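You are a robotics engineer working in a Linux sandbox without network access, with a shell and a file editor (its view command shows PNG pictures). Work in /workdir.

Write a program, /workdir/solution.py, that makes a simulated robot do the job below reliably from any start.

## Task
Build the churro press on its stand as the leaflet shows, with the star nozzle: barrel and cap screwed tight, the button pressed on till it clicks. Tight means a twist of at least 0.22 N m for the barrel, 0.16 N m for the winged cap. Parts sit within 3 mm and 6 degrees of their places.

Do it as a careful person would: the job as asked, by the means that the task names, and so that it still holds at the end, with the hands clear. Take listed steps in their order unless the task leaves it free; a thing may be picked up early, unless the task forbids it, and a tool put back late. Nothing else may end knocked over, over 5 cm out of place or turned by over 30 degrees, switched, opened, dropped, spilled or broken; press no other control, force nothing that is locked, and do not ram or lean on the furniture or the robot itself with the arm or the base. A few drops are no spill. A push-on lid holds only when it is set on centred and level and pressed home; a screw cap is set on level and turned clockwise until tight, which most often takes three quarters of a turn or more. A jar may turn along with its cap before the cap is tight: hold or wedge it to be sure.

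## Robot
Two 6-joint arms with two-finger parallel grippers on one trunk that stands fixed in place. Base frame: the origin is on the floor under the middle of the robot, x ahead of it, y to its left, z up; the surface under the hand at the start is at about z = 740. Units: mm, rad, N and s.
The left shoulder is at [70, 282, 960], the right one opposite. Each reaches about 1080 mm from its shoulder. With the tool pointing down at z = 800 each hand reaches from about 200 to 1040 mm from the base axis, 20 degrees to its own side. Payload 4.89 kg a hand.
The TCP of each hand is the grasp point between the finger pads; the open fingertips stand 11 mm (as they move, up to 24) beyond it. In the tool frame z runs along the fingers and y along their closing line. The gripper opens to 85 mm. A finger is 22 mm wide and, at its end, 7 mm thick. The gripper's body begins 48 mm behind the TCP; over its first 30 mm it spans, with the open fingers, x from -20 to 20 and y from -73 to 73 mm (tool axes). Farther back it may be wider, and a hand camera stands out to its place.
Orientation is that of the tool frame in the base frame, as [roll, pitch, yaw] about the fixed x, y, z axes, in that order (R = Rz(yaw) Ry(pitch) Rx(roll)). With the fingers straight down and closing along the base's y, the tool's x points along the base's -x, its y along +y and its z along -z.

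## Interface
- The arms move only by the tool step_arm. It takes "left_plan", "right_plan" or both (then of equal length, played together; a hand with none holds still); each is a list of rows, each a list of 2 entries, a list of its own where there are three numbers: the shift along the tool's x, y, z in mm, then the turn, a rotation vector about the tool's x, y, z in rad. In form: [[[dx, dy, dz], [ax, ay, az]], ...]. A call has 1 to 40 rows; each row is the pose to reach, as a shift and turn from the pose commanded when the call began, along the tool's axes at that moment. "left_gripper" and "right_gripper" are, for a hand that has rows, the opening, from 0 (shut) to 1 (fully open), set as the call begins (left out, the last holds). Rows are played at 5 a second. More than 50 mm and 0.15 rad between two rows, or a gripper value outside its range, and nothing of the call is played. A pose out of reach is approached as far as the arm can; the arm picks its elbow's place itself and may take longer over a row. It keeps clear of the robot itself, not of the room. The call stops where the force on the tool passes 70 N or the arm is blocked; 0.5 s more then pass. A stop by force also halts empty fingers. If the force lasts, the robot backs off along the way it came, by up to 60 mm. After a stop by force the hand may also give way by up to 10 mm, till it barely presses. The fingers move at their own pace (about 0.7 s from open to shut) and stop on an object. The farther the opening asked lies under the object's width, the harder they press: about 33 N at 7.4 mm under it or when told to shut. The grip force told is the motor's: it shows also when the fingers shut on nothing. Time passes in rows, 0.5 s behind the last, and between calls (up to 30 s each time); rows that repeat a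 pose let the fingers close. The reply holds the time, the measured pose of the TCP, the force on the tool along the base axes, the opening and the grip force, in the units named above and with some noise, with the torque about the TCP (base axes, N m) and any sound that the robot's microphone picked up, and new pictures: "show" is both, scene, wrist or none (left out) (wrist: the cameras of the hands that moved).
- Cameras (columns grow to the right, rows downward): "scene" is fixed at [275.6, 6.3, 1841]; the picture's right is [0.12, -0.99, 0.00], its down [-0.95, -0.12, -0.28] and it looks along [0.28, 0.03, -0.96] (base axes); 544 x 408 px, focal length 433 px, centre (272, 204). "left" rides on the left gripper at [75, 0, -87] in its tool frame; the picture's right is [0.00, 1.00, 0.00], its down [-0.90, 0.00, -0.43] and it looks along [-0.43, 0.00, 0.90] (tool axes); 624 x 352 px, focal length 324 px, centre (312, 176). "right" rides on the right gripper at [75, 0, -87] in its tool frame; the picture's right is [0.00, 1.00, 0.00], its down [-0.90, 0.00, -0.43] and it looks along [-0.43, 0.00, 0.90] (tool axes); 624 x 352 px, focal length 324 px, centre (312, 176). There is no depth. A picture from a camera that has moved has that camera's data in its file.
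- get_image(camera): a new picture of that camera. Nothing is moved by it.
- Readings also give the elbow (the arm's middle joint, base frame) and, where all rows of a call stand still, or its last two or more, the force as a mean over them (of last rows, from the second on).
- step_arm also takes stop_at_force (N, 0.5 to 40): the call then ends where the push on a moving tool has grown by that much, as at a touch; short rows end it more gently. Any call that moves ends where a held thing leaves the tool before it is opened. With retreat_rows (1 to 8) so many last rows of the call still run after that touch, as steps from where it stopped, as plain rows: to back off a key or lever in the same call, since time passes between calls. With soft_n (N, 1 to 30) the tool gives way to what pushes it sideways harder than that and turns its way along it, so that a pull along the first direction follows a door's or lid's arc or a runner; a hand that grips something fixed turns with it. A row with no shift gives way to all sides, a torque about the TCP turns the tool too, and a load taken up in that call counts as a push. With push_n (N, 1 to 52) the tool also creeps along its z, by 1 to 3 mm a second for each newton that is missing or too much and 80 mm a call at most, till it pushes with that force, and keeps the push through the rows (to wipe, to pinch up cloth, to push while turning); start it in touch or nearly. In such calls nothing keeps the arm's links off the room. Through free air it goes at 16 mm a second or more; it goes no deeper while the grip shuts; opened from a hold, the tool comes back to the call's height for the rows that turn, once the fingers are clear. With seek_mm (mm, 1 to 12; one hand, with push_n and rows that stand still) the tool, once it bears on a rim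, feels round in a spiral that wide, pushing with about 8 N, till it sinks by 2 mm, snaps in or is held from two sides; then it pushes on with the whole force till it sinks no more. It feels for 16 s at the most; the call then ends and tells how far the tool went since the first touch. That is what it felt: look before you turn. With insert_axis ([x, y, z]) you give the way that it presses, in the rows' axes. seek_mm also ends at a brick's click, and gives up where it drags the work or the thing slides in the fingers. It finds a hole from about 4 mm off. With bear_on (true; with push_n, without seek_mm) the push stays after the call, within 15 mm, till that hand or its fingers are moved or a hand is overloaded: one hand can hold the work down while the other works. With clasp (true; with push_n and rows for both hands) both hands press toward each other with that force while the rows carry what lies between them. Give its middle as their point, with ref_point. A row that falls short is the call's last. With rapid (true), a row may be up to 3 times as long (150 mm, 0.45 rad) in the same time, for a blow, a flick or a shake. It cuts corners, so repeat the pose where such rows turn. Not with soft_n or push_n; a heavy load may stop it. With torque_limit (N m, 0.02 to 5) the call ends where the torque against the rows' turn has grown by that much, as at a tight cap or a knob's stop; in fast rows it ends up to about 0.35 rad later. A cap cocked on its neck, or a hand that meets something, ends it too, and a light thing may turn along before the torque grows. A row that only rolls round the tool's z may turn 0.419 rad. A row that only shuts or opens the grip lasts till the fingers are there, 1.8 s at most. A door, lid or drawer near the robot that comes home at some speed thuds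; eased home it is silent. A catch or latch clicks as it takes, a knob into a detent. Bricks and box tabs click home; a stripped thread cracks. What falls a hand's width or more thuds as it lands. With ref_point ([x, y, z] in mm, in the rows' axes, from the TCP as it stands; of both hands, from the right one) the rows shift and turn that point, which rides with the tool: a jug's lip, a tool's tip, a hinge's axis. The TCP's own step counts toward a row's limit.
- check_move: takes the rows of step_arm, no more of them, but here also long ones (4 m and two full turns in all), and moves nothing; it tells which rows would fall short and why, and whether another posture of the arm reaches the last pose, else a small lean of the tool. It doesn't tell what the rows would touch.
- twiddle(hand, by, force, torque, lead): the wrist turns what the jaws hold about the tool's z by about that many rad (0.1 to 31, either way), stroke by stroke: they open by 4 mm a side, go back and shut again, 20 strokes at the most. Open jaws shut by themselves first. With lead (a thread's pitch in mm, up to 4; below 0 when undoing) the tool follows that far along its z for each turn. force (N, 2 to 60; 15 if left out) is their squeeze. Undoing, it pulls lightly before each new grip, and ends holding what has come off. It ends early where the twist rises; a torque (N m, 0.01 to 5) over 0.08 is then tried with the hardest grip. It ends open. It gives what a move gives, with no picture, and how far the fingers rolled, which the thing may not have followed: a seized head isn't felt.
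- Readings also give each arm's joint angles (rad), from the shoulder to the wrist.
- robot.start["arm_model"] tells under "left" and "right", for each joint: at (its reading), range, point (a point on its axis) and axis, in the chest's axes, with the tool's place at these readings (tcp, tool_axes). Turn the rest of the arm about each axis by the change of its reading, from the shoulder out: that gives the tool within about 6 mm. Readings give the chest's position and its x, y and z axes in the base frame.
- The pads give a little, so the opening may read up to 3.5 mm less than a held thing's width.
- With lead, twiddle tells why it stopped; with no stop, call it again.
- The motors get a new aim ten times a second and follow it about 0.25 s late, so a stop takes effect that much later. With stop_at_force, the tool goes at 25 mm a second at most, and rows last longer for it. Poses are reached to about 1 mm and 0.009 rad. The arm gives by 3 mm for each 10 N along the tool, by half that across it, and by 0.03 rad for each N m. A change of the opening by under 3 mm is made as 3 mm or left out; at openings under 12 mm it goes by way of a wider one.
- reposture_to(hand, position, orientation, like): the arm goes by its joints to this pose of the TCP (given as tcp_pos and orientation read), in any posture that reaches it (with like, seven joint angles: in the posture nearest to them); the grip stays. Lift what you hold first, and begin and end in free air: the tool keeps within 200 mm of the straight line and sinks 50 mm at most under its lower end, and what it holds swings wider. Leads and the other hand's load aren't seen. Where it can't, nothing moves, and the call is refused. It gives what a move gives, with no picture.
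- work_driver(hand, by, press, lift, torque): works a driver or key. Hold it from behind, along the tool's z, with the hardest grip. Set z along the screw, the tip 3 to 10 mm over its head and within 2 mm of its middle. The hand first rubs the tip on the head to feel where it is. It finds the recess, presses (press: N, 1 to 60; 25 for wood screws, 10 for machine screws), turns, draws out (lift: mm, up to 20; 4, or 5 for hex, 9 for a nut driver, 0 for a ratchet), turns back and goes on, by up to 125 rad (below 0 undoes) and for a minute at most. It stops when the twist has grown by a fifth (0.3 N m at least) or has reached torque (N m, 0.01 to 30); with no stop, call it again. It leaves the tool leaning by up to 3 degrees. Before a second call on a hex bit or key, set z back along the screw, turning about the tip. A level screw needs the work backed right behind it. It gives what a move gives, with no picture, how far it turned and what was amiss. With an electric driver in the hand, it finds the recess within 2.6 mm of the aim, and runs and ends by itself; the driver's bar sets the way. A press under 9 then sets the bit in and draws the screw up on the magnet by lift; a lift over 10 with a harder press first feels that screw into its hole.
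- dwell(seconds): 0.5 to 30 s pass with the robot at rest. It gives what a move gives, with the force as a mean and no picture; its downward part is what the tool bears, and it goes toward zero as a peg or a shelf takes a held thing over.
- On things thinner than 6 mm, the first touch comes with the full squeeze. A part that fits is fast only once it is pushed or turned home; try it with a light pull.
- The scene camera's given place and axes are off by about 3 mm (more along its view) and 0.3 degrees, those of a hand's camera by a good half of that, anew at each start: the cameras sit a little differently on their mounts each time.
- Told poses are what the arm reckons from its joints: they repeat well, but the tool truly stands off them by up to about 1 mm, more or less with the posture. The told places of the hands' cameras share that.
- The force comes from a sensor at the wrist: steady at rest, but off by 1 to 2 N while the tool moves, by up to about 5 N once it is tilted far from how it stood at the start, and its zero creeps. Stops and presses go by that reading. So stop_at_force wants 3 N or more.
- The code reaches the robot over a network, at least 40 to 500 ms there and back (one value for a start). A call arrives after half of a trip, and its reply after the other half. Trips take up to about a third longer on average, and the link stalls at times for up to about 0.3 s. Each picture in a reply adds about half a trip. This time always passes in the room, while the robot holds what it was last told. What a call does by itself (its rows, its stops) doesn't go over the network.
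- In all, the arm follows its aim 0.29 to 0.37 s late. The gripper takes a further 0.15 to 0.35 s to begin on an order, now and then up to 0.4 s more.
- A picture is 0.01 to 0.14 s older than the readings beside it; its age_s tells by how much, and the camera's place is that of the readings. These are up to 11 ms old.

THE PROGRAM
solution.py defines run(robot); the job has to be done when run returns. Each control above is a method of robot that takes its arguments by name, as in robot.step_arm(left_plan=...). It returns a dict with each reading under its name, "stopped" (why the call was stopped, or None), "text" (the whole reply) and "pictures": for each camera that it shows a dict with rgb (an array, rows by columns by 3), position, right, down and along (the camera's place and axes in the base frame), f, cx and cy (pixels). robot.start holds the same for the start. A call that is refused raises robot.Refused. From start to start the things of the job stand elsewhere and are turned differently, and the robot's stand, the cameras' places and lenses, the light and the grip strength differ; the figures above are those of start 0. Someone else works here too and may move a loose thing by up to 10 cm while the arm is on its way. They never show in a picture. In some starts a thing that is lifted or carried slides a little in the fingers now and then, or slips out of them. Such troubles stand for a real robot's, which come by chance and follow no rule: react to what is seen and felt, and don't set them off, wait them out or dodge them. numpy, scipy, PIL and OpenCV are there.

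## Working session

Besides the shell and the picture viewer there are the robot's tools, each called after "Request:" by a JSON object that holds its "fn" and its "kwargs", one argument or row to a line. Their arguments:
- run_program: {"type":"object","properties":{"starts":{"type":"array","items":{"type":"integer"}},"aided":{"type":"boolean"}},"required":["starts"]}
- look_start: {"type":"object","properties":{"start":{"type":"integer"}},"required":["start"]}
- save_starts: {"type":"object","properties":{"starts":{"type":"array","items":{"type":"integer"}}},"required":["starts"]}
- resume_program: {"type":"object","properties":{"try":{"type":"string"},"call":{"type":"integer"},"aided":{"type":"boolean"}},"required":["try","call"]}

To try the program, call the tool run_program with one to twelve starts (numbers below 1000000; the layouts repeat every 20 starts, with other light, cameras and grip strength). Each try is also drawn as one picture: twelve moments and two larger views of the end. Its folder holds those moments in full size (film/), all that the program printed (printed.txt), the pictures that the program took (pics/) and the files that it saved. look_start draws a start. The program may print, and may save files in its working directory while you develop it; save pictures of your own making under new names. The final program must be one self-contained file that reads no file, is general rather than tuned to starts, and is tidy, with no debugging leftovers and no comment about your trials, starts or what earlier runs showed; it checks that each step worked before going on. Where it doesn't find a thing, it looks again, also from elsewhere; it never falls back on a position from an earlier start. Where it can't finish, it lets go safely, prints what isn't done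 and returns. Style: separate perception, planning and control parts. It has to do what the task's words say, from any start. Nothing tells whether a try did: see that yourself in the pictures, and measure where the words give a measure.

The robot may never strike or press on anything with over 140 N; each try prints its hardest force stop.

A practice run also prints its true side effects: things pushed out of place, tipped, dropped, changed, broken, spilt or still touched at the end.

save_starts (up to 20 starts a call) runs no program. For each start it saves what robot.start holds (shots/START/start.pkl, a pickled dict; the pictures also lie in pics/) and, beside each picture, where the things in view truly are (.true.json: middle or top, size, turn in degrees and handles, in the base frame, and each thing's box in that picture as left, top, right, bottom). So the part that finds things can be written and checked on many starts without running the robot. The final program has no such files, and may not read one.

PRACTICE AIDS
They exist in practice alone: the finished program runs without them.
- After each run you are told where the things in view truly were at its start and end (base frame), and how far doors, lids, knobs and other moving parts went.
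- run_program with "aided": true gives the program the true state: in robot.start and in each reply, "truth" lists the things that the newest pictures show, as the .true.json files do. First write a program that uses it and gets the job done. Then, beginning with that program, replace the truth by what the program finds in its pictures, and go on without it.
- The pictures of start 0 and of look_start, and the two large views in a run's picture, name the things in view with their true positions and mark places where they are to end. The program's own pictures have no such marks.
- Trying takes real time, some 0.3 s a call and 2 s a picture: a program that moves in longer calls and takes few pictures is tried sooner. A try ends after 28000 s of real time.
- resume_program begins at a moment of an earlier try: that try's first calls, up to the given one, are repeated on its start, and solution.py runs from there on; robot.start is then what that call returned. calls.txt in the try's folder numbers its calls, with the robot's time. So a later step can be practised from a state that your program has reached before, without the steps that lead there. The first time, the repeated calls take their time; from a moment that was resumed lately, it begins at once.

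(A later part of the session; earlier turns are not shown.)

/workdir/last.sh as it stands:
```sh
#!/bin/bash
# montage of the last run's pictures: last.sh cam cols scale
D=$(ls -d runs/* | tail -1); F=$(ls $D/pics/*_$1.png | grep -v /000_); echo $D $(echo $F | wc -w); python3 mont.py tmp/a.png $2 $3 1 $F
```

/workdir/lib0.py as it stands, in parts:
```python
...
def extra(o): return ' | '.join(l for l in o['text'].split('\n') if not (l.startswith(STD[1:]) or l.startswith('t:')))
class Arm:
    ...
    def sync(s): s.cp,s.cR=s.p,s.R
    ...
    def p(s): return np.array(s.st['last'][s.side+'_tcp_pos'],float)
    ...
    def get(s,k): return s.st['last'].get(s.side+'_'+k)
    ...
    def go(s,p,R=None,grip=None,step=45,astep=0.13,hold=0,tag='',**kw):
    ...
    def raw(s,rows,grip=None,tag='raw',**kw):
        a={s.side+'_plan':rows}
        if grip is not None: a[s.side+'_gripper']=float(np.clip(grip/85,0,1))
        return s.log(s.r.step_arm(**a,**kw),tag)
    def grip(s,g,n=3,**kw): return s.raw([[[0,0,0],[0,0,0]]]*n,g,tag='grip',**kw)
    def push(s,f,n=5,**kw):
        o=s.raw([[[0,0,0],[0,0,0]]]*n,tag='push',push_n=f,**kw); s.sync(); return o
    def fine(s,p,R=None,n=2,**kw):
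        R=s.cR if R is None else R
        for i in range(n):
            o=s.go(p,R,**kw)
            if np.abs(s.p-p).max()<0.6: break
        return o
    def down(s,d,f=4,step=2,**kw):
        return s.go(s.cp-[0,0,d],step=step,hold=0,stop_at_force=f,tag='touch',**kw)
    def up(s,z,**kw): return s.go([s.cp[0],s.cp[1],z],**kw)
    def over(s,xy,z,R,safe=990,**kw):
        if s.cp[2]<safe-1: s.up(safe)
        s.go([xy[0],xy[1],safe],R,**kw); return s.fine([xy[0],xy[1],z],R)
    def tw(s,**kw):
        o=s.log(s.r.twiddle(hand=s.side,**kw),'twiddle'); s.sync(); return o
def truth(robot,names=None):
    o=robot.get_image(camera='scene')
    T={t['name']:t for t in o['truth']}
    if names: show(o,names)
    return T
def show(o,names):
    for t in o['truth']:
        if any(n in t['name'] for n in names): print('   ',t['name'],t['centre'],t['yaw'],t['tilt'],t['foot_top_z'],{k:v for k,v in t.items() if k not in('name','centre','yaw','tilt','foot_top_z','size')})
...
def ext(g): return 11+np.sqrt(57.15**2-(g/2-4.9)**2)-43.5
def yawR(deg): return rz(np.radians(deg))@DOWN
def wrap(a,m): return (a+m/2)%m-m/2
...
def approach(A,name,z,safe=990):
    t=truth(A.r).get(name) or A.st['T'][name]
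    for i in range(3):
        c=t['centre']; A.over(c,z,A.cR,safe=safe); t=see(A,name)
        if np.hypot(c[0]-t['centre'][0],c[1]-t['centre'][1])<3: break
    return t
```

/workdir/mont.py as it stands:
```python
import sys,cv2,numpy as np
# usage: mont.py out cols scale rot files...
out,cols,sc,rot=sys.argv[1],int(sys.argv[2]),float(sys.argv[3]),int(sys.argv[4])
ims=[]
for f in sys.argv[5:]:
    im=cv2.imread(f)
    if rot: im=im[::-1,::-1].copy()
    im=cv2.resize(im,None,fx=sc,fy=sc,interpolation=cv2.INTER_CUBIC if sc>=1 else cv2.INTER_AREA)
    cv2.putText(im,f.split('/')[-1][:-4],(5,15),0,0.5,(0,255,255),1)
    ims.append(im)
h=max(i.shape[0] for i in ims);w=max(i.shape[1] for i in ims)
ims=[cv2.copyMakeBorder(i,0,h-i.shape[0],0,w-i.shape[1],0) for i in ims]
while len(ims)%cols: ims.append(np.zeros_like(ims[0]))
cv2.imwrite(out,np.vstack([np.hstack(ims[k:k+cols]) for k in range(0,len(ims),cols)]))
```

Request:
{"fn": "resume_program", "kwargs": {
  "try": "008_start2",
  "call": 49,
  "aided": true
}}

```text
start 2: the program ran to its end; ended at 168 s after 32 calls; force stops 0; side effects: none; picture: runs/009_start2/film.png
truly, at the start (base frame, mm): churro press stand middle [491.0, 169.0, 753.0], turned -101.0 degrees; nozzle ring middle [727.0, 77.0, 754.0], turned 65.0 degrees; star nozzle middle [662.0, 215.0, 745.0], turned -18.0 degrees; white seal middle [588.0, 453.0, 754.0], turned -119.0 degrees; plunger middle [752.0, -66.0, 837.0], turned 3.0 degrees; wooden handle middle [584.0, -237.0, 748.0], turned -32.0 degrees; barrel middle [450.0, -74.0, 764.0], turned 121.0 degrees; winged cap middle [647.0, -50.0, 749.0], turned -49.0 degrees; black button middle [475.0, -222.0, 748.0], turned 176.0 degrees; round nozzle middle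 [670.0, 310.0, 745.0], turned -90.0 degrees; seal rest middle [588.0, 453.0, 746.0], turned -119.0 degrees; square nozzle middle [750.0, 355.0, 745.0], turned -90.0 degrees; leaflet middle [950.0, 331.0, 873.0], turned -88.0 degrees
truly, at the end (base frame, mm): churro press stand middle [491.0, 169.0, 753.0], turned -101.0 degrees; nozzle ring middle [491.0, 170.0, 770.0], turned 79.0 degrees; star nozzle middle [491.0, 170.0, 765.0], turned -43.0 degrees; white seal middle [491.0, 170.0, 772.0], turned -89.0 degrees; plunger middle [752.0, -66.0, 837.0], turned 3.0 degrees; wooden handle middle [584.0, -237.0, 748.0], turned -32.0 degrees; barrel middle [456.0, 32.0, 805.0], turned -149.0 degrees; winged cap middle [647.0, -50.0, 749.0], turned -49.0 degrees; round nozzle middle [670.0, 310.0, 745.0], turned -90.0 degrees; seal rest middle [589.0, 453.0, 746.0], turned -119.0 degrees; square nozzle middle [750.0, 355.0, 745.0], turned -90.0 degrees
d): F
    barrel [430.0, -80.0, 805.0] -155.0 0 [740.0, 870.0] {}
12 r grip [424.7 -82.1 831.7] y25 F[-2.2 -0.8 -0.8] Mz-0.03 g85.1/0.0 
    barrel [430.0, -80.0, 805.0] -155.0 0 [740.0, 870.0] {}
15 r at [430.3 -79.8 856. ] y-0 e[ 0.3  0.2 -0.5] F[0.1 0.4 0.3] Mz0.02 g85.1/0.2 
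16 r grip [430.2 -79.9 856.3] y-0 F[-0.   0.   0.4] Mz0.03 g46.7/37.0 
18 r stop [480.9 129.2 920.1] y-0 e[-10.1 -40.3   0.1] F[0.3 0.1 0.5] Mz0.01 g10.4/1.6 stopped in row 6 (right hand): the held thing left the tool; the commanded pose is now the measured one
20 r above [491.3 169.7 909.8] y-0 e[ 0.3  0.2 -0.2] F[ 0.2 -0.3  0.1] Mz0.01 g0.0/20.1 
    barrel [456.0, 32.0, 805.0] -149.0 0 [740.0, 870.0] {}
21 r touch [491.1 169.8 880.1] y-0 e[0.1 0.3 0.1] F[0.2 0.1 0.3] Mz0.02 g0.0/19.9 
    barrel [456.0, 32.0, 805.0] -149.0 0 [740.0, 870.0] {}
22 r push [491.  169.8 800. ] y-0 F[0.2 0.3 0.3] Mz0.01 g0.0/19.5 
    churro press stand [491.0, 169.0, 753.0] -101.0 0 [740.0, 766.0] {}
    nozzle ring [491.0, 170.0, 770.0] 79.0 0 [756.0, 784.0] {}
    barrel [456.0, 32.0, 805.0] -149.0 0 [740.0, 870.0] {}
23 r twiddle [491.  169.8 800. ] y-0 F[0.2 0.3 0.3] Mz0.01 g0.0/20.2 fingers rolled: 0.0 | strokes: 0 | stopped: the jaws are shut, and hold nothing
    churro press stand [491.0, 169.0, 753.0] -101.0 0 [740.0, 766.0] {}
    nozzle ring [491.0, 170.0, 770.0] 79.0 0 [756.0, 784.0] {}
    white seal [491.0, 170.0, 772.0] -89.0 0 [770.0, 775.0] {}
    barrel [456.0, 32.0, 805.0] -149.0 0 [740.0, 870.0] {}
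    seal rest [589.0, 453.0, 746.0] -119.0 0 [740.0, 752.0] {}
24 r twiddle [491.  169.8 800. ] y-0 F[0.2 0.3 0.3] Mz0.02 g0.0/19.7 fingers rolled: 0.0 | strokes: 0 | stopped: the jaws are shut, and hold nothing
    churro press stand [491.0, 169.0, 753.0] -101.0 0 [740.0, 766.0] {}
    nozzle ring [491.0, 170.0, 770.0] 79.0 0 [756.0, 784.0] {}
    white seal [491.0, 170.0, 772.0] -89.0 0 [770.0, 775.0] {}
    barrel [456.0, 32.0, 805.0] -149.0 0 [740.0, 870.0] {}
    seal rest [589.0, 453.0, 746.0] -119.0 0 [740.0, 752.0] {}
25 r twiddle [491.  169.8 800. ] y-0 F[0.2 0.2 0.3] Mz0.01 g0.0/19.6 fingers rolled: 0.0 | strokes: 0 | stopped: the jaws are shut, and hold nothing
    churro press stand [491.0, 169.0, 753.0] -101.0 0 [740.0, 766.0] {}
    nozzle ring [491.0, 170.0, 770.0] 79.0 0 [756.0, 784.0] {}
    white seal [491.0, 170.0, 772.0] -89.0 0 [770.0, 775.0] {}
    barrel [456.0, 32.0, 805.0] -149.0 0 [740.0, 870.0] {}
    seal rest [589.0, 453.0, 746.0] -119.0 0 [740.0, 752.0] {}
```

```bash
cd /workdir; ./last.sh right 4 0.75
```

```text
runs/009_start2 11
```

View /workdir/tmp/a.png

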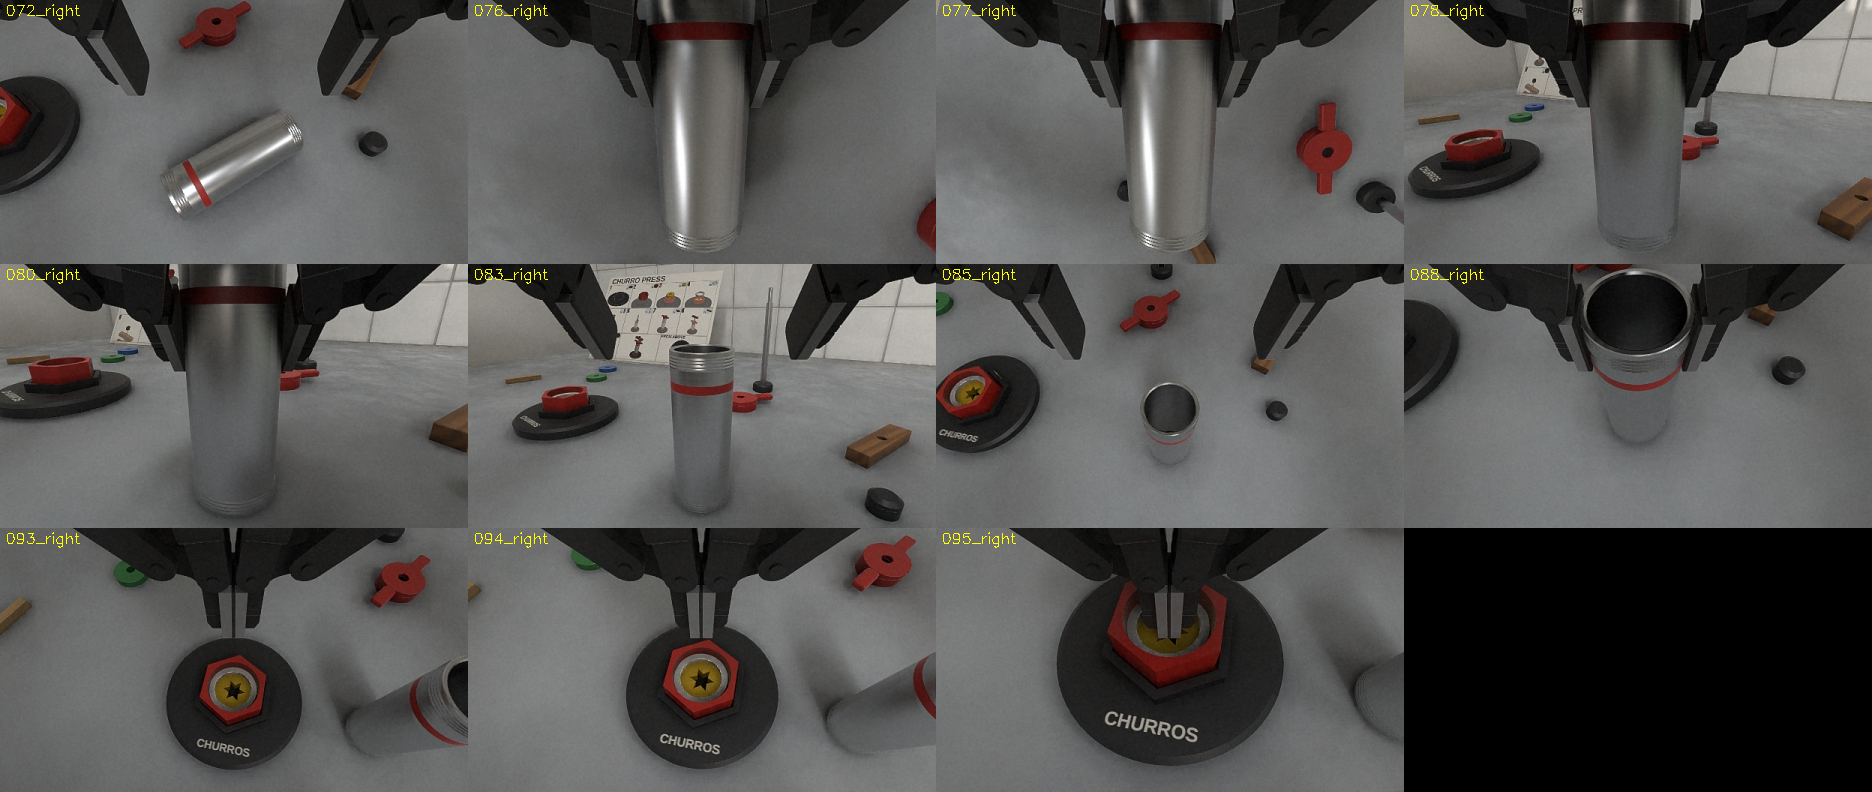

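```bash
cd /workdir; grep -n "" runs/009_start2/calls.txt | sed -n 68,76p; cat > explore.py <<'E'
def run(robot):
    T=truth(robot)
    st={'last':robot.start,'T':T}
    A=Arm(robot,'right',st)
    S=np.array([491,169.6,753.])
    A.up(960,grip=85)
    t=approach(A,'barrel',960,960); c=t['centre']
    A.fine([c[0],c[1],870-35+ext(47)],tag='at'); A.grip(0,5)
    A.up(920); A.over(S,A.cp[2]-10,yawR(0),safe=920); o=A.go(A.cp,hold=2,tag='above',show='wrist'); show(o,['barrel'])
    o=A.down(30,show='wrist'); show(o,['barrel'])
    o=A.push(10,seek_mm=4,show='wrist'); show(o,['barrel','stand','ring'])
    for i in range(4):
        o=A.tw(by=2.5,force=30,torque=0.3,lead=3); truth(robot,['barrel','stand','ring'])
E
cat lib0.py explore.py > solution.py
```

```text
68:68 129.6 s step_arm
69:69 132.7 s step_arm
70:70 134.4 s step_arm
71:71 136.4 s step_arm
72:72 137.7 s step_arm
73:73 139.4 s step_arm
74:74 143.9 s step_arm
75:75 157.2 s step_arm
76:76 160.1 s twiddle
```

Request:
{"fn": "resume_program", "kwargs": {
  "try": "009_start2",
  "call": 72,
  "aided": true
}}

```text
start 2: the program ran to its end; ended at 187 s after 22 calls; force stops 0; side effects: none; picture: runs/010_start2/film.png
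truly, at the start (base frame, mm): churro press stand middle [491.0, 169.0, 753.0], turned -101.0 degrees; nozzle ring middle [727.0, 77.0, 754.0], turned 65.0 degrees; star nozzle middle [662.0, 215.0, 745.0], turned -18.0 degrees; white seal middle [588.0, 453.0, 754.0], turned -119.0 degrees; plunger middle [752.0, -66.0, 837.0], turned 3.0 degrees; wooden handle middle [584.0, -237.0, 748.0], turned -32.0 degrees; barrel middle [450.0, -74.0, 764.0], turned 121.0 degrees; winged cap middle [647.0, -50.0, 749.0], turned -49.0 degrees; black button middle [475.0, -222.0, 748.0], turned 176.0 degrees; round nozzle middle [670.0, 310.0, 745.0], turned -90.0 degrees; seal rest middle [588.0, 453.0, 746.0], turned -119.0 degrees; square nozzle middle [750.0, 355.0, 745.0], turned -90.0 degrees; leaflet middle [950.0, 331.0, 873.0], turned -88.0 degrees
truly, at the end (base frame, mm): churro press stand middle [491.0, 169.0, 753.0], turned -101.0 degrees; nozzle ring middle [491.0, 170.0, 770.0], turned 79.0 degrees; star nozzle middle [491.0, 170.0, 765.0], turned -43.0 degrees; white seal middle [491.0, 170.0, 773.0], turned -89.0 degrees; plunger middle [752.0, -66.0, 837.0], turned 3.0 degrees; wooden handle middle [584.0, -237.0, 748.0], turned -32.0 degrees; barrel middle [515.0, 283.0, 772.0], turned 163.0 degrees; winged cap middle [647.0, -50.0, 749.0], turned -49.0 degrees; round nozzle middle [670.0, 310.0, 745.0], turned -90.0 degrees; seal rest middle [589.0, 453.0, 746.0], turned -119.0 degrees; square nozzle middle [750.0, 355.0, 745.0], turned -90.0 degrees
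4 r at [514.7 282.9 856.3] y-0 e[-0.3 -0.1 -0.2] F[ 0.6 -0.2  0.6] Mz0.02 g85.1/0.1 
5 r grip [514.7 282.9 856.5] y-0 F[ 0.4 -0.   0.4] Mz0.02 g0.0/30.4 
9 r above [491.2 169.4 909.8] y0 e[ 0.2 -0.2 -0. ] F[0.2 0.1 0.1] Mz0.01 g0.0/29.5 
    barrel [515.0, 283.0, 772.0] 163.0 98 [731.0, 814.0] {}
10 r touch [491.2 169.3 880.1] y0 e[ 0.2 -0.3  0.3] F[0.1 0.  0.2] Mz0.03 g0.0/29.9 
    barrel [515.0, 283.0, 772.0] 163.0 98 [731.0, 814.0] {}
11 r push [490.9 169.4 799.6] y0 F[0.1 0.1 0.2] Mz0.01 g0.0/29.8 
    churro press stand [491.0, 169.0, 753.0] -101.0 0 [740.0, 766.0] {}
    nozzle ring [491.0, 170.0, 770.0] 79.0 0 [756.0, 784.0] {}
    barrel [515.0, 283.0, 772.0] 163.0 98 [731.0, 814.0] {}
12 r twiddle [491.  169.4 799.6] y0 F[ 0.  -0.   0.2] Mz0.02 g0.0/29.5 fingers rolled: 0.0 | strokes: 0 | stopped: the jaws are shut, and hold nothing
    churro press stand [491.0, 169.0, 753.0] -101.0 0 [740.0, 766.0] {}
    nozzle ring [491.0, 170.0, 770.0] 79.0 0 [756.0, 784.0] {}
    barrel [515.0, 283.0, 772.0] 163.0 98 [731.0, 814.0] {}
13 r twiddle [491.  169.4 799.6] y0 F[-0.   0.   0.2] Mz0.03 g0.0/29.3 fingers rolled: 0.0 | strokes: 0 | stopped: the jaws are shut, and hold nothing
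    churro press stand [491.0, 169.0, 753.0] -101.0 0 [740.0, 766.0] {}
    nozzle ring [491.0, 170.0, 770.0] 79.0 0 [756.0, 784.0] {}
    barrel [515.0, 283.0, 772.0] 163.0 98 [731.0, 814.0] {}
14 r twiddle [491.  169.4 799.6] y0 F[ 0.  -0.   0.1] Mz0.02 g0.0/29.8 fingers rolled: 0.0 | strokes: 0 | stopped: the jaws are shut, and hold nothing
    churro press stand [491.0, 169.0, 753.0] -101.0 0 [740.0, 766.0] {}
    nozzle ring [491.0, 170.0, 770.0] 79.0 0 [756.0, 784.0] {}
    barrel [515.0, 283.0, 772.0] 163.0 98 [731.0, 814.0] {}
15 r twiddle [490.9 169.4 799.5] y0 F[-0.   0.   0.2] Mz0.01 g0.0/30.0 fingers rolled: 0.0 | strokes: 0 | stopped: the jaws are shut, and hold nothing
    churro press stand [491.0, 169.0, 753.0] -101.0 0 [740.0, 766.0] {}
    nozzle ring [491.0, 170.0, 770.0] 79.0 0 [756.0, 784.0] {}
    barrel [515.0, 283.0, 772.0] 163.0 98 [731.0, 814.0] {}
```

```bash
cd /workdir; cat > explore.py <<'E'
def run(robot):
    T=truth(robot)
    st={'last':robot.start,'T':T}
    A=Arm(robot,'right',st)
    S=np.array([491,169.6,753.])
    print(A.p,A.get('finger_gap'))
    A.up(920); A.over(S,910,yawR(0),safe=920); o=A.go(A.cp,hold=2,tag='above',show='wrist'); show(o,['barrel'])
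    if A.get('finger_gap')<40: return
    o=A.down(30,show='wrist'); show(o,['barrel'])
    o=A.push(10,seek_mm=4,show='wrist'); show(o,['barrel','stand','ring'])
    for i in range(4):
        o=A.tw(by=2.5,force=30,torque=0.3,lead=3); truth(robot,['barrel','stand','ring'])
E
cat lib0.py explore.py > solution.py
```

```text
(no output)
```

Request:
{"fn": "resume_program", "kwargs": {
  "try": "009_start2",
  "call": 69,
  "aided": true
}}

```text
start 2: the program ran to its end; ended at 240 s after 15 calls; force stops 0; side effects: none; picture: runs/011_start2/film.png
truly, at the start (base frame, mm): churro press stand middle [491.0, 169.0, 753.0], turned -101.0 degrees; nozzle ring middle [727.0, 77.0, 754.0], turned 65.0 degrees; star nozzle middle [662.0, 215.0, 745.0], turned -18.0 degrees; white seal middle [588.0, 453.0, 754.0], turned -119.0 degrees; plunger middle [752.0, -66.0, 837.0], turned 3.0 degrees; wooden handle middle [584.0, -237.0, 748.0], turned -32.0 degrees; barrel middle [450.0, -74.0, 764.0], turned 121.0 degrees; winged cap middle [647.0, -50.0, 749.0], turned -49.0 degrees; black button middle [475.0, -222.0, 748.0], turned 176.0 degrees; round nozzle middle [670.0, 310.0, 745.0], turned -90.0 degrees; seal rest middle [588.0, 453.0, 746.0], turned -119.0 degrees; square nozzle middle [750.0, 355.0, 745.0], turned -90.0 degrees; leaflet middle [950.0, 331.0, 873.0], turned -88.0 degrees
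truly, at the end (base frame, mm): churro press stand middle [491.0, 169.0, 753.0], turned -101.0 degrees; nozzle ring middle [491.0, 169.0, 770.0], turned 77.0 degrees; star nozzle middle [491.0, 170.0, 765.0], turned -44.0 degrees; white seal middle [491.0, 170.0, 772.0], turned -90.0 degrees; plunger middle [752.0, -66.0, 837.0], turned 3.0 degrees; wooden handle middle [584.0, -237.0, 748.0], turned -32.0 degrees; barrel middle [491.0, 169.0, 843.0], turned -4.0 degrees; winged cap middle [647.0, -50.0, 749.0], turned -49.0 degrees; round nozzle middle [670.0, 310.0, 745.0], turned -90.0 degrees; seal rest middle [589.0, 453.0, 746.0], turned -119.0 degrees; square nozzle middle [750.0, 355.0, 745.0], turned -90.0 degrees
[430.4 -79.8 856.4] 46.7
4 r above [491.1 169.4 910.4] y-0 e[ 0.1 -0.2  0.4] F[ 0.1 -0.2 -1.5] Mz0.0 g46.7/36.6 
    barrel [491.0, 169.0, 859.0] -155.0 0 [794.0, 924.0] {}
5 r touch [490.7 169.8 898.8] y-0 e[-0.3  0.2 18.8] F[0.2 0.1 0.3] Mz0.03 g46.7/36.8 stopped in row 8 (right hand): F
    barrel [490.0, 170.0, 848.0] -155.0 0 [782.0, 913.0] {}
6 r push [490.8 170.4 897.6] y-0 F[ 0.4 -0.6  6.4] Mz0.02 g46.7/36.5 the right tool went since the first touch: [-0.1, 0.3, -1.2]
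    churro press stand [491.0, 169.0, 753.0] -101.0 0 [740.0, 766.0] {}
    nozzle ring [491.0, 170.0, 770.0] 79.0 0 [756.0, 784.0] {}
    barrel [490.0, 170.0, 848.0] -154.0 0 [782.0, 913.0] {}
7 r twiddle [490.9 171.4 896.8] y-22 F[ 0.5 -0.1 -0.5] Mz0.01 g70.4/0.1 fingers rolled: 2.496 | strokes: 3
    churro press stand [491.0, 169.0, 753.0] -101.0 0 [740.0, 766.0] {}
    nozzle ring [491.0, 169.0, 770.0] 78.0 0 [756.0, 784.0] {}
    barrel [491.0, 169.0, 846.0] 64.0 0 [781.0, 911.0] {}
8 r twiddle [490.1 169.9 896.3] y-44 F[ 0.4 -0.   0.1] Mz0.0 g69.6/0.1 fingers rolled: 2.496 | strokes: 3
    churro press stand [491.0, 169.0, 753.0] -101.0 0 [740.0, 766.0] {}
    nozzle ring [491.0, 169.0, 770.0] 78.0 0 [756.0, 784.0] {}
    barrel [491.0, 169.0, 845.0] -78.0 0 [780.0, 910.0] {}
9 r twiddle [490.2 169.7 895.5] y-66 F[0.4 0.2 0. ] Mz0.01 g69.1/0.0 fingers rolled: 2.496 | strokes: 2
    churro press stand [491.0, 169.0, 753.0] -101.0 0 [740.0, 766.0] {}
    nozzle ring [491.0, 169.0, 770.0] 77.0 0 [756.0, 784.0] {}
    barrel [491.0, 169.0, 844.0] 139.0 0 [779.0, 909.0] {}
10 r twiddle [490.  167.6 895.2] y-87 F[ 0.4  0.2 -0.2] Mz0.01 g70.1/0.2 fingers rolled: 2.496 | strokes: 2
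    churro press stand [491.0, 169.0, 753.0] -101.0 0 [740.0, 766.0] {}
    nozzle ring [491.0, 169.0, 770.0] 77.0 0 [756.0, 784.0] {}
    barrel [491.0, 169.0, 843.0] -4.0 0 [778.0, 908.0] {}
```

```bash
cd /workdir; tail -1 runs/011_start2/calls.txt; cat > explore.py <<'E'
def run(robot):
    T=truth(robot)
    st={'last':robot.start,'T':T}
    A=Arm(robot,'right',st)
    S=np.array([491,169.3,753.])
    A.fine([*S[:2],A.cp[2]],yawR(0))
    for i in range(3):
        o=A.tw(by=6,force=30,torque=0.3,lead=3); truth(robot,['barrel','stand','ring','white'])
        if 'stopped' in extra(o): break
    A.fine([*S[:2],A.cp[2]],yawR(0)); A.grip(0,5)
    for k in range(1,7):
        A.raw([[[0,0,0],[0,0,0.02]]]*3,tag='turn')
    truth(robot,['barrel','stand','ring','white'])
    A.sync(); A.grip(70,4); A.up(1000,show='wrist')
    t=approach(A,'plunger',1000,1000); c=t['centre']
    A.fine([c[0],c[1],934-22+ext(8)],tag='at',grip=30); A.grip(0,5,show='wrist')
    A.up(1120,step=30); A.over(S,1112,yawR(0),safe=1120); o=A.go(A.cp,hold=2,tag='above',show='wrist'); show(o,['plunger','barrel'])
    if A.get('finger_gap')<4: return
    o=A.down(30,show='wrist'); show(o,['plunger'])
    if o['stopped']: o=A.push(6,seek_mm=4,show='wrist'); show(o,['plunger'])
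    o=A.down(115,step=5,f=8,show='wrist'); show(o,['plunger'])
    A.grip(30); o=A.up(1030,show='wrist'); show(o,['plunger','barrel'])
E
cat lib0.py explore.py > solution.py
```

```text
84 239.8 s get_image
```

Request:
{"fn": "resume_program", "kwargs": {
  "try": "011_start2",
  "call": 84,
  "aided": true
}}

```text
start 2: the program ran to its end; ended at 344 s after 32 calls; force stops 0; side effects: none; picture: runs/012_start2/film.png
truly, at the start (base frame, mm): churro press stand middle [491.0, 169.0, 753.0], turned -101.0 degrees; nozzle ring middle [727.0, 77.0, 754.0], turned 65.0 degrees; star nozzle middle [662.0, 215.0, 745.0], turned -18.0 degrees; white seal middle [588.0, 453.0, 754.0], turned -119.0 degrees; plunger middle [752.0, -66.0, 837.0], turned 3.0 degrees; wooden handle middle [584.0, -237.0, 748.0], turned -32.0 degrees; barrel middle [450.0, -74.0, 764.0], turned 121.0 degrees; winged cap middle [647.0, -50.0, 749.0], turned -49.0 degrees; black button middle [475.0, -222.0, 748.0], turned 176.0 degrees; round nozzle middle [670.0, 310.0, 745.0], turned -90.0 degrees; seal rest middle [588.0, 453.0, 746.0], turned -119.0 degrees; square nozzle middle [750.0, 355.0, 745.0], turned -90.0 degrees; leaflet middle [950.0, 331.0, 873.0], turned -88.0 degrees
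truly, at the end (base frame, mm): churro press stand middle [491.0, 169.0, 753.0], turned -102.0 degrees; nozzle ring middle [491.0, 169.0, 770.0], turned 76.0 degrees; star nozzle middle [491.0, 169.0, 765.0], turned -46.0 degrees; white seal middle [491.0, 170.0, 772.0], turned -93.0 degrees; plunger middle [491.0, 170.0, 872.0], turned 10.0 degrees; wooden handle middle [584.0, -237.0, 748.0], turned -32.0 degrees; barrel middle [491.0, 169.0, 840.0], turned 10.0 degrees; winged cap middle [647.0, -50.0, 749.0], turned -49.0 degrees; seal rest middle [589.0, 453.0, 746.0], turned -119.0 degrees; round nozzle middle [670.0, 310.0, 745.0], turned -90.0 degrees; square nozzle middle [750.0, 355.0, 745.0], turned -90.0 degrees
2 r twiddle [491.3 169.1 892.4] y17 F[ 0.6 -0.3  0.5] Mz0.01 g70.4/0.0 fingers rolled: 5.341 | strokes: 5 | stopped: the twist at the wrist rose to the torque asked for
    churro press stand [491.0, 169.0, 753.0] -101.0 0 [740.0, 766.0] {}
    nozzle ring [491.0, 169.0, 770.0] 79.0 0 [756.0, 784.0] {}
    white seal [491.0, 170.0, 772.0] -89.0 0 [770.0, 775.0] {}
    barrel [491.0, 169.0, 840.0] 16.0 0 [775.0, 905.0] {}
4 r grip [491.1 169.1 892.4] y0 F[ 0.6 -0.5  0.1] Mz0.01 g46.4/36.9 
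5 r turn [491.1 169.1 892.4] y-1 F[ 0.5 -0.   0.1] Mz0.04 g46.4/37.1 
6 r turn [491.  169.2 892.4] y-2 F[0.1 0.5 0.1] Mz0.1 g46.4/37.0 
7 r turn [491.  169.2 892.4] y-2 F[0.2 0.1 0.1] Mz0.41 g46.4/36.7 
8 r turn [491.  169.3 892.4] y-4 F[ 0.6 -0.   0. ] Mz0.63 g46.4/36.5 
9 r turn [491.  169.3 892.4] y-5 F[ 0.8 -0.1  0.3] Mz0.62 g46.7/37.2 
10 r turn [491.  169.3 892.5] y-6 F[ 0.7 -0.2  0.2] Mz0.59 g46.7/36.6 
    churro press stand [491.0, 169.0, 753.0] -102.0 0 [740.0, 766.0] {}
    nozzle ring [491.0, 169.0, 770.0] 76.0 0 [756.0, 784.0] {}
    white seal [491.0, 170.0, 772.0] -93.0 0 [770.0, 775.0] {}
    barrel [491.0, 169.0, 840.0] 10.0 0 [775.0, 905.0] {}
11 r grip [491.1 169.3 892.4] y-7 F[ 0.4 -0.1 -0.1] Mz0.01 g70.1/0.0 
16 r at [750.8 -66.6 936.1] y-7 e[-1.2 -0.6 -0.5] F[0.6 0.  0.3] Mz0.01 g30.1/0.0 
17 r at [752.1 -65.9 936.4] y-7 e[ 0.1  0.1 -0.2] F[ 0.4 -0.1  0.1] Mz0.01 g30.1/0.1 
18 r grip [752.1 -66.  936.3] y-7 F[ 0.2 -0.2  0.1] Mz0.01 g8.0/36.5 
23 r above [ 490.9  169.8 1112.9] y-0 e[-0.1  0.5  0.3] F[ 0.5 -0.2 -1.1] Mz0.01 g8.0/37.0 
    plunger [491.0, 170.0, 1014.0] 10.0 0 [917.0, 1111.0] {}
    barrel [491.0, 169.0, 840.0] 10.0 0 [775.0, 905.0] {}
24 r touch [ 491.4  170.  1082.8] y-0 e[0.4 0.7 0.2] F[ 0.7 -0.5 -1. ] Mz0.01 g8.0/36.9 
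    plunger [491.0, 170.0, 984.0] 10.0 0 [887.0, 1081.0] {}
25 r touch [491.5 170.2 971.2] y-0 e[0.5 0.8 3.6] F[ 0.1 -0.6  6.5] Mz0.01 g8.0/36.9 
    plunger [491.0, 170.0, 872.0] 10.0 0 [775.0, 969.0] {}
26 r grip [491.5 170.2 971.2] y-0 F[ 0.9 -0.3  0.6] Mz0.01 g30.1/0.1 
    plunger [491.0, 170.0, 872.0] 10.0 0 [775.0, 969.0] {}
    barrel [491.0, 169.0, 840.0] 10.0 0 [775.0, 905.0] {}
```

```bash
cd /workdir; tail -1 runs/012_start2/calls.txt; cat > explore.py <<'E'
def run(robot):
    T=truth(robot)
    st={'last':robot.start,'T':T}
    A=Arm(robot,'right',st)
    S=np.array([491,169.3,753.])
    A.go([*S[:2],1000],yawR(0),grip=85,show='wrist'); A.go([*S[:2],930]); A.down(20,f=3,step=1); print('palm',969-A.p[2])
    A.up(1000)
    t=approach(A,'winged cap',900,1000); c=t['centre']; y=wrap(t['yaw'],180)
    A.fine([c[0],c[1],758-6+ext(55)],yawR(y),tag='at',grip=70); A.grip(0,5,show='wrist')
    A.up(1010,step=30); A.over(S,1008,yawR(90),safe=1010); o=A.go(A.cp,hold=2,tag='above',show='wrist'); show(o,['plunger','cap'])
    if A.get('finger_gap')<40: return
    o=A.down(90,step=3,show='wrist'); show(o,['plunger','cap'])
    o=A.push(8,seek_mm=3,show='wrist'); show(o,['plunger','cap','barrel'])
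    for k in range(8):
        n=10
        o=A.raw([[[0,0,1.5*i/n],[0,0,np.pi*i/n]] for i in range(1,n+1)],tag='turn',torque_limit=0.22); A.sync(); truth(robot,['cap','barrel'])
        if o['stopped']: break
        z=A.cp[2]; A.grip(70,3); A.up(z+15); A.go(A.cp,yawR(0),astep=0.4); A.go([*S[:2],z+15],yawR(90),astep=0.14); A.up(z); A.grip(0,4)
    A.grip(70,3); o=A.up(1030,show='wrist'); show(o,['plunger','cap','barrel'])
E
cat lib0.py explore.py > solution.py
```

```text
116 343.9 s step_arm
```

Request:
{"fn": "resume_program", "kwargs": {
  "try": "012_start2",
  "call": 116,
  "aided": true
}}

```text
start 2: the program ran to its end; ended at 462 s after 48 calls; force stops 0; side effects: none; picture: runs/013_start2/film.png
truly, at the start (base frame, mm): churro press stand middle [491.0, 169.0, 753.0], turned -101.0 degrees; nozzle ring middle [727.0, 77.0, 754.0], turned 65.0 degrees; star nozzle middle [662.0, 215.0, 745.0], turned -18.0 degrees; white seal middle [588.0, 453.0, 754.0], turned -119.0 degrees; plunger middle [752.0, -66.0, 837.0], turned 3.0 degrees; wooden handle middle [584.0, -237.0, 748.0], turned -32.0 degrees; barrel middle [450.0, -74.0, 764.0], turned 121.0 degrees; winged cap middle [647.0, -50.0, 749.0], turned -49.0 degrees; black button middle [475.0, -222.0, 748.0], turned 176.0 degrees; round nozzle middle [670.0, 310.0, 745.0], turned -90.0 degrees; seal rest middle [588.0, 453.0, 746.0], turned -119.0 degrees; square nozzle middle [750.0, 355.0, 745.0], turned -90.0 degrees; leaflet middle [950.0, 331.0, 873.0], turned -88.0 degrees
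truly, at the end (base frame, mm): churro press stand middle [491.0, 169.0, 753.0], turned -102.0 degrees; nozzle ring middle [491.0, 169.0, 770.0], turned 77.0 degrees; plunger middle [491.0, 170.0, 872.0], turned 11.0 degrees; wooden handle middle [584.0, -237.0, 748.0], turned -32.0 degrees; barrel middle [491.0, 169.0, 840.0], turned 11.0 degrees; winged cap middle [491.0, 169.0, 902.0], turned 93.0 degrees; black button middle [475.0, -222.0, 748.0], turned 176.0 degrees; seal rest middle [589.0, 453.0, 746.0], turned -119.0 degrees; round nozzle middle [670.0, 310.0, 745.0], turned -90.0 degrees; square nozzle middle [750.0, 355.0, 745.0], turned -90.0 degrees
99998
8 r at [648.1 -48.5 771.1] y-49 e[ 1.1  1.5 -0.9] F[0.  0.1 1.1] Mz0.01 g70.1/0.1 
9 r at [647.8 -49.6 771.6] y-49 e[ 0.8  0.4 -0.4] F[0.5 0.  0.6] Mz0.01 g70.1/0.0 
10 r grip [647.6 -49.4 772. ] y-49 F[ 0.5 -0.2  0.4] Mz0.01 g54.7/36.3 
15 r above [ 490.4  169.  1008.2] y90 e[-0.6 -0.3  0.2] F[ 0.5 -0.7  0.1] Mz0.01 g54.7/36.9 
    winged cap [490.0, 170.0, 985.0] 90.0 0 [976.0, 995.0] {}
16 r touch [490.4 169.  930.8] y90 e[-0.6 -0.3 12.8] F[ 0.5 -0.6  1.7] Mz0.02 g54.7/36.7 stopped in row 28 (right hand): F
    plunger [491.0, 170.0, 872.0] 10.0 0 [775.0, 969.0] {}
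    winged cap [490.0, 170.0, 908.0] 90.0 0 [899.0, 917.0] {}
17 r push [492.5 169.1 930.8] y90 F[ 0.2 -0.7  8. ] Mz0.03 g54.7/37.0 the right tool went since the first touch: [1.8, 0.2, 0.0]
    plunger [492.0, 170.0, 872.0] 13.0 0 [775.0, 969.0] {}
    barrel [492.0, 170.0, 840.0] 13.0 0 [775.0, 905.0] {}
    winged cap [492.0, 170.0, 908.0] 89.0 0 [899.0, 917.0] {}
18 r turn [492.4 169.5 929.2] y-89 F[-2.1  0.3  7. ] Mz0.04 g54.7/36.9 
    barrel [492.0, 169.0, 840.0] 12.0 1 [775.0, 905.0] {}
    winged cap [492.0, 169.0, 907.0] -90.0 0 [897.0, 916.0] {}
19 r grip [492.2 169.6 929.2] y-89 F[ 0.5 -0.   0.6] Mz0.01 g70.1/0.1 
24 r grip [491.9 169.1 928.3] y90 F[ 0.1 -0.2  1.1] Mz0.01 g54.7/36.5 
25 r turn [490.9 169.1 926.9] y-90 F[-0.8  0.9  0.2] Mz0.01 g54.7/36.2 
    barrel [491.0, 169.0, 840.0] 10.0 0 [775.0, 905.0] {}
    winged cap [491.0, 169.0, 905.0] 91.0 0 [896.0, 914.0] {}
26 r grip [491.7 168.8 927.1] y-90 F[-0.   0.2  0.3] Mz0.0 g70.1/0.1 
31 r grip [491.2 169.  927. ] y90 F[ 0.3 -0.4  0.7] Mz0.03 g54.7/36.6 
32 r turn [491.7 169.3 925.8] y-90 F[0.  0.3 0.5] Mz0.05 g54.7/36.5 
    barrel [491.0, 169.0, 840.0] 10.0 0 [775.0, 905.0] {}
    winged cap [491.0, 169.0, 904.0] -89.0 0 [894.0, 913.0] {}
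33 r grip [491.3 169.3 925.7] y-90 F[ 0.4 -0.3  0.7] Mz0.0 g70.1/0.0 
38 r grip [490.7 168.7 925.9] y90 F[ 1.  -0.2  0.7] Mz0.02 g54.7/35.9 
39 r turn [490.4 169.1 924.3] y-88 F[0.1 0.5 1.4] Mz-0.04 g54.7/36.5 stopped in row 10 (right hand): the torque grew by the amount asked; the commanded pose is now the measured one
    barrel [490.0, 169.0, 840.0] 11.0 0 [775.0, 905.0] {}
    winged cap [490.0, 168.0, 902.0] 93.0 0 [893.0, 911.0] {}
40 r grip [490.3 169.2 924.4] y-88 F[ 0.4 -0.   0.5] Mz0.0 g70.1/0.2 
    plunger [491.0, 170.0, 872.0] 11.0 0 [775.0, 969.0] {}
    barrel [491.0, 169.0, 840.0] 11.0 0 [775.0, 905.0] {}
    winged cap [491.0, 169.0, 902.0] 93.0 0 [893.0, 911.0] {}
```

```bash
cd /workdir; ./last.sh right 4 0.75
```

```text
runs/013_start2 8
```

View /workdir/tmp/a.png

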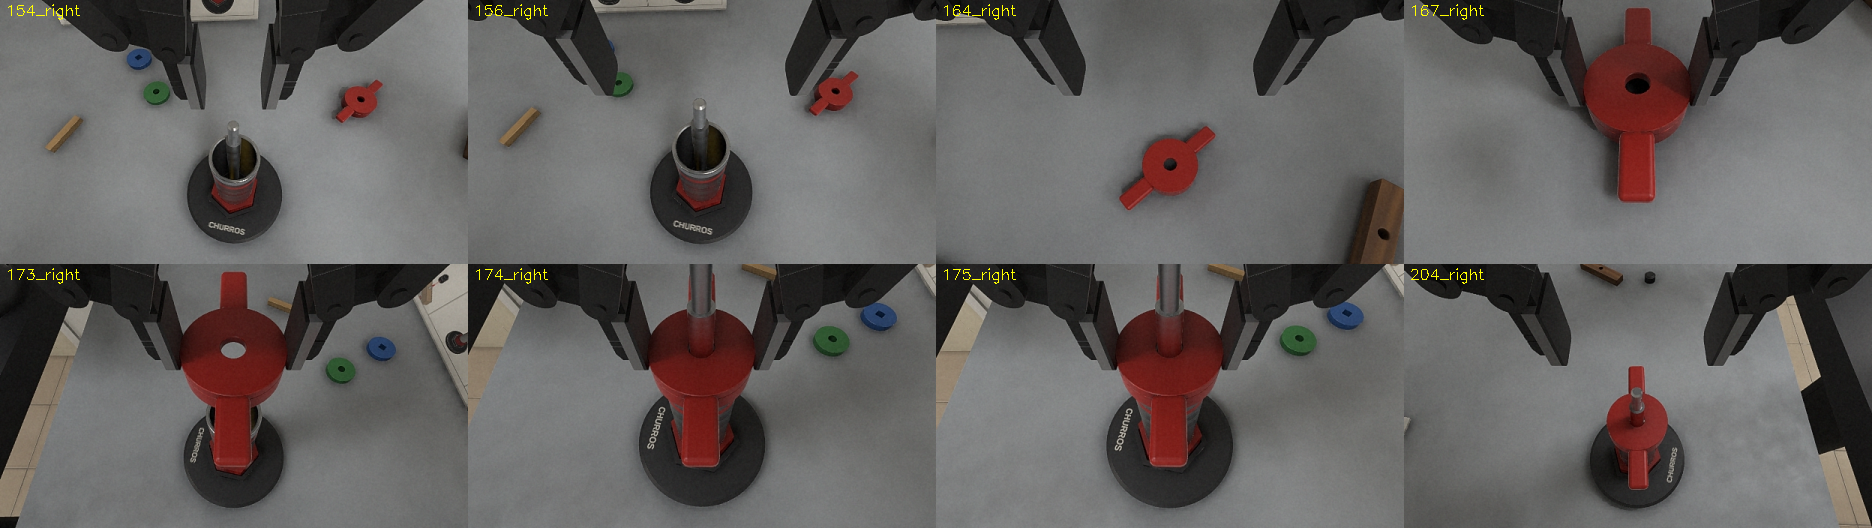

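```bash
cd /workdir; grep -a "palm\|touch" runs/013_start2/printed.txt | head -3 | cut -c1-150; tail -1 runs/013_start2/calls.txt; cat > explore.py <<'E'
def run(robot):
    T=truth(robot)
    st={'last':robot.start,'T':T}
    A=Arm(robot,'right',st)
    S=np.array([491,169.3,753.])
    A.go([*S[:2],990],yawR(-87)); A.go([*S[:2],924.5]); A.grip(0,4)
    for k in range(1,7):
        A.raw([[[0,0,0],[0,0,0.015]]]*3,tag='turn')
    A.sync(); A.grip(70); truth(robot,['barrel','stand','ring','cap']); A.up(1020)
    t=approach(A,'wooden handle',900,1020); c=t['centre']; y=wrap(t['yaw'],180)
    A.fine([c[0],c[1],744+ext(24)],yawR(y),tag='at',grip=45); A.grip(0,5,show='wrist')
    A.up(1015,step=30); A.over(S,1005,yawR(-87),safe=1015); o=A.go(A.cp,hold=2,tag='above',show='wrist'); show(o,['plunger','hand'])
    if A.get('finger_gap')<20: return
    o=A.down(40,step=2,show='wrist'); show(o,['plunger','hand'])
    if A.p[2]>980: o=A.push(8,seek_mm=3,show='wrist'); show(o,['plunger','hand'])
    A.grip(45); o=A.up(1020,show='wrist'); show(o,['plunger','hand'])
    t=approach(A,'black button',900,1020); c=t['centre']
    A.fine([c[0],c[1],745+ext(24)],yawR(0),tag='at',grip=45); A.grip(0,5,show='wrist')
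    A.up(1015,step=30); A.over(S,1005,yawR(3),safe=1015); o=A.go(A.cp,hold=2,tag='above',show='wrist'); show(o,['plunger','butt'])
    if A.get('finger_gap')<20: return
    o=A.down(25,step=1,show='wrist'); show(o,['plunger','butt'])
    for f in (8,15,25):
        o=A.push(f,n=10,show='wrist'); show(o,['plunger','butt'])
    A.grip(45); o=A.up(1040,show='both'); show(o,['plunger','hand','butt'])
E
cat lib0.py explore.py > solution.py
```

```text
3 r touch [491.4 169.5 920.6] y-0 e[ 0.4  0.2 10.6] F[ 0.8 -0.6  0.7] Mz0.01 g84.8/0.1 stopped in row 12 (right hand): F
palm 48.39999999999998
16 r touch [490.4 169.  930.8] y90 e[-0.6 -0.3 12.8] F[ 0.5 -0.6  1.7] Mz0.02 g54.7/36.7 stopped in row 28 (right hand): F
164 461.1 s step_arm
```

Request:
{"fn": "resume_program", "kwargs": {
  "try": "013_start2",
  "call": 164,
  "aided": true
}}

```text
start 2: the program ran to its end; ended at 562 s after 47 calls; force stops 0; side effects: none; picture: runs/014_start2/film.png
truly, at the start (base frame, mm): churro press stand middle [491.0, 169.0, 753.0], turned -101.0 degrees; nozzle ring middle [727.0, 77.0, 754.0], turned 65.0 degrees; star nozzle middle [662.0, 215.0, 745.0], turned -18.0 degrees; white seal middle [588.0, 453.0, 754.0], turned -119.0 degrees; plunger middle [752.0, -66.0, 837.0], turned 3.0 degrees; wooden handle middle [584.0, -237.0, 748.0], turned -32.0 degrees; barrel middle [450.0, -74.0, 764.0], turned 121.0 degrees; winged cap middle [647.0, -50.0, 749.0], turned -49.0 degrees; black button middle [475.0, -222.0, 748.0], turned 176.0 degrees; round nozzle middle [670.0, 310.0, 745.0], turned -90.0 degrees; seal rest middle [588.0, 453.0, 746.0], turned -119.0 degrees; square nozzle middle [750.0, 355.0, 745.0], turned -90.0 degrees;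 leaflet middle [950.0, 331.0, 873.0], turned -88.0 degrees
truly, at the end (base frame, mm): churro press stand middle [491.0, 169.0, 753.0], turned -102.0 degrees; nozzle ring middle [491.0, 169.0, 770.0], turned 76.0 degrees; plunger middle [491.0, 170.0, 872.0], turned 9.0 degrees; wooden handle middle [492.0, 169.0, 951.0], turned -87.0 degrees; barrel middle [491.0, 169.0, 840.0], turned 9.0 degrees; winged cap middle [491.0, 169.0, 902.0], turned 89.0 degrees; black button middle [491.0, 170.0, 967.0], turned 178.0 degrees; seal rest middle [589.0, 453.0, 746.0], turned -119.0 degrees; round nozzle middle [670.0, 310.0, 745.0], turned -90.0 degrees; square nozzle middle [750.0, 355.0, 745.0], turned -90.0 degrees
] {}
    nozzle ring [491.0, 169.0, 770.0] 76.0 0 [756.0, 784.0] {}
    barrel [491.0, 169.0, 840.0] 9.0 0 [775.0, 905.0] {}
    winged cap [491.0, 169.0, 902.0] 89.0 0 [893.0, 911.0] {}
15 r at [ 583.8 -236.8  768.2] y-32 e[-0.2  0.2 -0. ] F[0.6 0.3 0.9] Mz0.02 g44.8/0.0 
16 r grip [ 583.8 -236.8  768.4] y-32 F[ 0.5 -0.   0.8] Mz0.02 g24.0/36.8 
21 r above [ 491.8  169.5 1004.7] y-87 e[ 0.6  0.2 -0.3] F[0.6 0.3 0.4] Mz0.02 g24.0/37.1 
    wooden handle [492.0, 169.0, 984.0] -87.0 0 [976.0, 993.0] {}
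22 r touch [491.4 170.1 971.3] y-87 e[0.2 0.8 6.3] F[ 0.5 -0.1  1.1] Mz0.01 g24.0/36.5 stopped in row 20 (right hand): F
    plunger [491.0, 170.0, 872.0] 9.0 0 [775.0, 969.0] {}
    wooden handle [492.0, 169.0, 951.0] -87.0 0 [943.0, 959.0] {}
23 r grip [491.4 170.  971.3] y-87 F[ 0.5 -0.   0.6] Mz0.02 g45.1/0.2 
    plunger [491.0, 170.0, 872.0] 9.0 0 [775.0, 969.0] {}
    wooden handle [492.0, 169.0, 951.0] -87.0 0 [943.0, 959.0] {}
28 r at [ 476.1 -221.3  768.9] y0 e[ 1.1  0.7 -0.3] F[0.5 0.6 0.4] Mz0.02 g45.1/0.0 
29 r at [ 475.  -221.3  769.1] y0 e[ 0.   0.7 -0.1] F[ 0.4 -0.4  0.5] Mz0.01 g45.1/0.1 
30 r grip [ 475.  -221.3  769.1] y0 F[ 0.6 -0.3  0.6] Mz0.01 g24.0/37.1 
35 r above [ 490.7  168.9 1005.8] y3 e[-0.3 -0.4  0.6] F[ 0.7 -0.2  0.6] Mz0.01 g24.0/37.1 
    plunger [491.0, 170.0, 872.0] 9.0 0 [775.0, 969.0] {}
    black button [491.0, 169.0, 985.0] 178.0 0 [977.0, 993.0] {}
36 r touch [490.9 169.5 989.5] y3 e[-0.1  0.2  9.3] F[ 0.3 -0.6  1.8] Mz0.03 g24.0/36.9 stopped in row 19 (right hand): F
    plunger [491.0, 170.0, 872.0] 9.0 0 [775.0, 969.0] {}
    black button [491.0, 169.0, 968.0] 178.0 0 [960.0, 976.0] {}
37 r push [490.9 169.  989.3] y3 F[ 0.  -0.5  7.1] Mz0.02 g24.0/36.6 
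    plunger [491.0, 170.0, 872.0] 9.0 0 [775.0, 969.0] {}
    black button [491.0, 169.0, 968.0] 178.0 0 [960.0, 976.0] {}
38 r push [491.1 169.3 988. ] y3 F[-0.4 -0.3 13.6] Mz0.02 g24.0/37.1 heard: snap
    plunger [491.0, 170.0, 872.0] 9.0 0 [775.0, 969.0] {}
    black button [492.0, 169.0, 967.0] 178.0 0 [959.0, 975.0] {}
39 r push [491.3 169.6 987.8] y3 F[-1.3 -0.9 23.8] Mz0.02 g24.0/36.8 
    plunger [492.0, 170.0, 872.0] 9.0 0 [775.0, 969.0] {}
    black button [492.0, 170.0, 967.0] 178.0 0 [959.0, 975.0] {}
40 r grip [491.1 169.6 988. ] y3 F[ 0.2 -0.2  0.8] Mz0.01 g44.8/0.1 
    plunger [491.0, 170.0, 872.0] 9.0 0 [775.0, 969.0] {}
    wooden handle [492.0, 169.0, 951.0] -87.0 0 [943.0, 959.0] {}
    black button [491.0, 170.0, 967.0] 178.0 0 [959.0, 975.0] {}
```

```bash
cd /workdir; head -14 runs/014_start2/printed.txt | cut -c1-140; ./last.sh right 4 0.75
```

```text
3 r grip [490.9 169.3 924.6] y-87 F[ 0.2 -0.4  0.7] Mz0.01 g54.7/36.6 
4 r turn [490.8 169.4 924.6] y-88 F[0.5 0.  0.4] Mz0.04 g54.7/37.1 
5 r turn [490.8 169.4 924.6] y-88 F[ 0.5 -0.2  0.3] Mz0.26 g54.7/36.8 
6 r turn [490.8 169.4 924.6] y-89 F[ 0.6 -0.1  0.5] Mz0.3 g54.7/37.4 
7 r turn [490.8 169.4 924.6] y-90 F[0.5 0.1 0.5] Mz0.29 g54.7/36.7 
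8 r turn [490.7 169.4 924.6] y-91 F[ 0.5 -0.3  0.7] Mz0.47 g54.7/36.8 
9 r turn [490.7 169.4 924.6] y-91 F[ 0.6 -0.4  0.7] Mz0.64 g54.7/37.0 
10 r grip [490.7 169.4 924.6] y-92 F[ 0.4 -0.2  0.7] Mz0.02 g70.1/0.1 
    churro press stand [491.0, 169.0, 753.0] -102.0 0 [740.0, 766.0] {}
    nozzle ring [491.0, 169.0, 770.0] 76.0 0 [756.0, 784.0] {}
    barrel [491.0, 169.0, 840.0] 9.0 0 [775.0, 905.0] {}
    winged cap [491.0, 169.0, 902.0] 89.0 0 [893.0, 911.0] {}
15 r at [ 583.8 -236.8  768.2] y-32 e[-0.2  0.2 -0. ] F[0.6 0.3 0.9] Mz0.02 g44.8/0.0 
16 r grip [ 583.8 -236.8  768.4] y-32 F[ 0.5 -0.   0.8] Mz0.02 g24.0/36.8 
runs/014_start2 14
```

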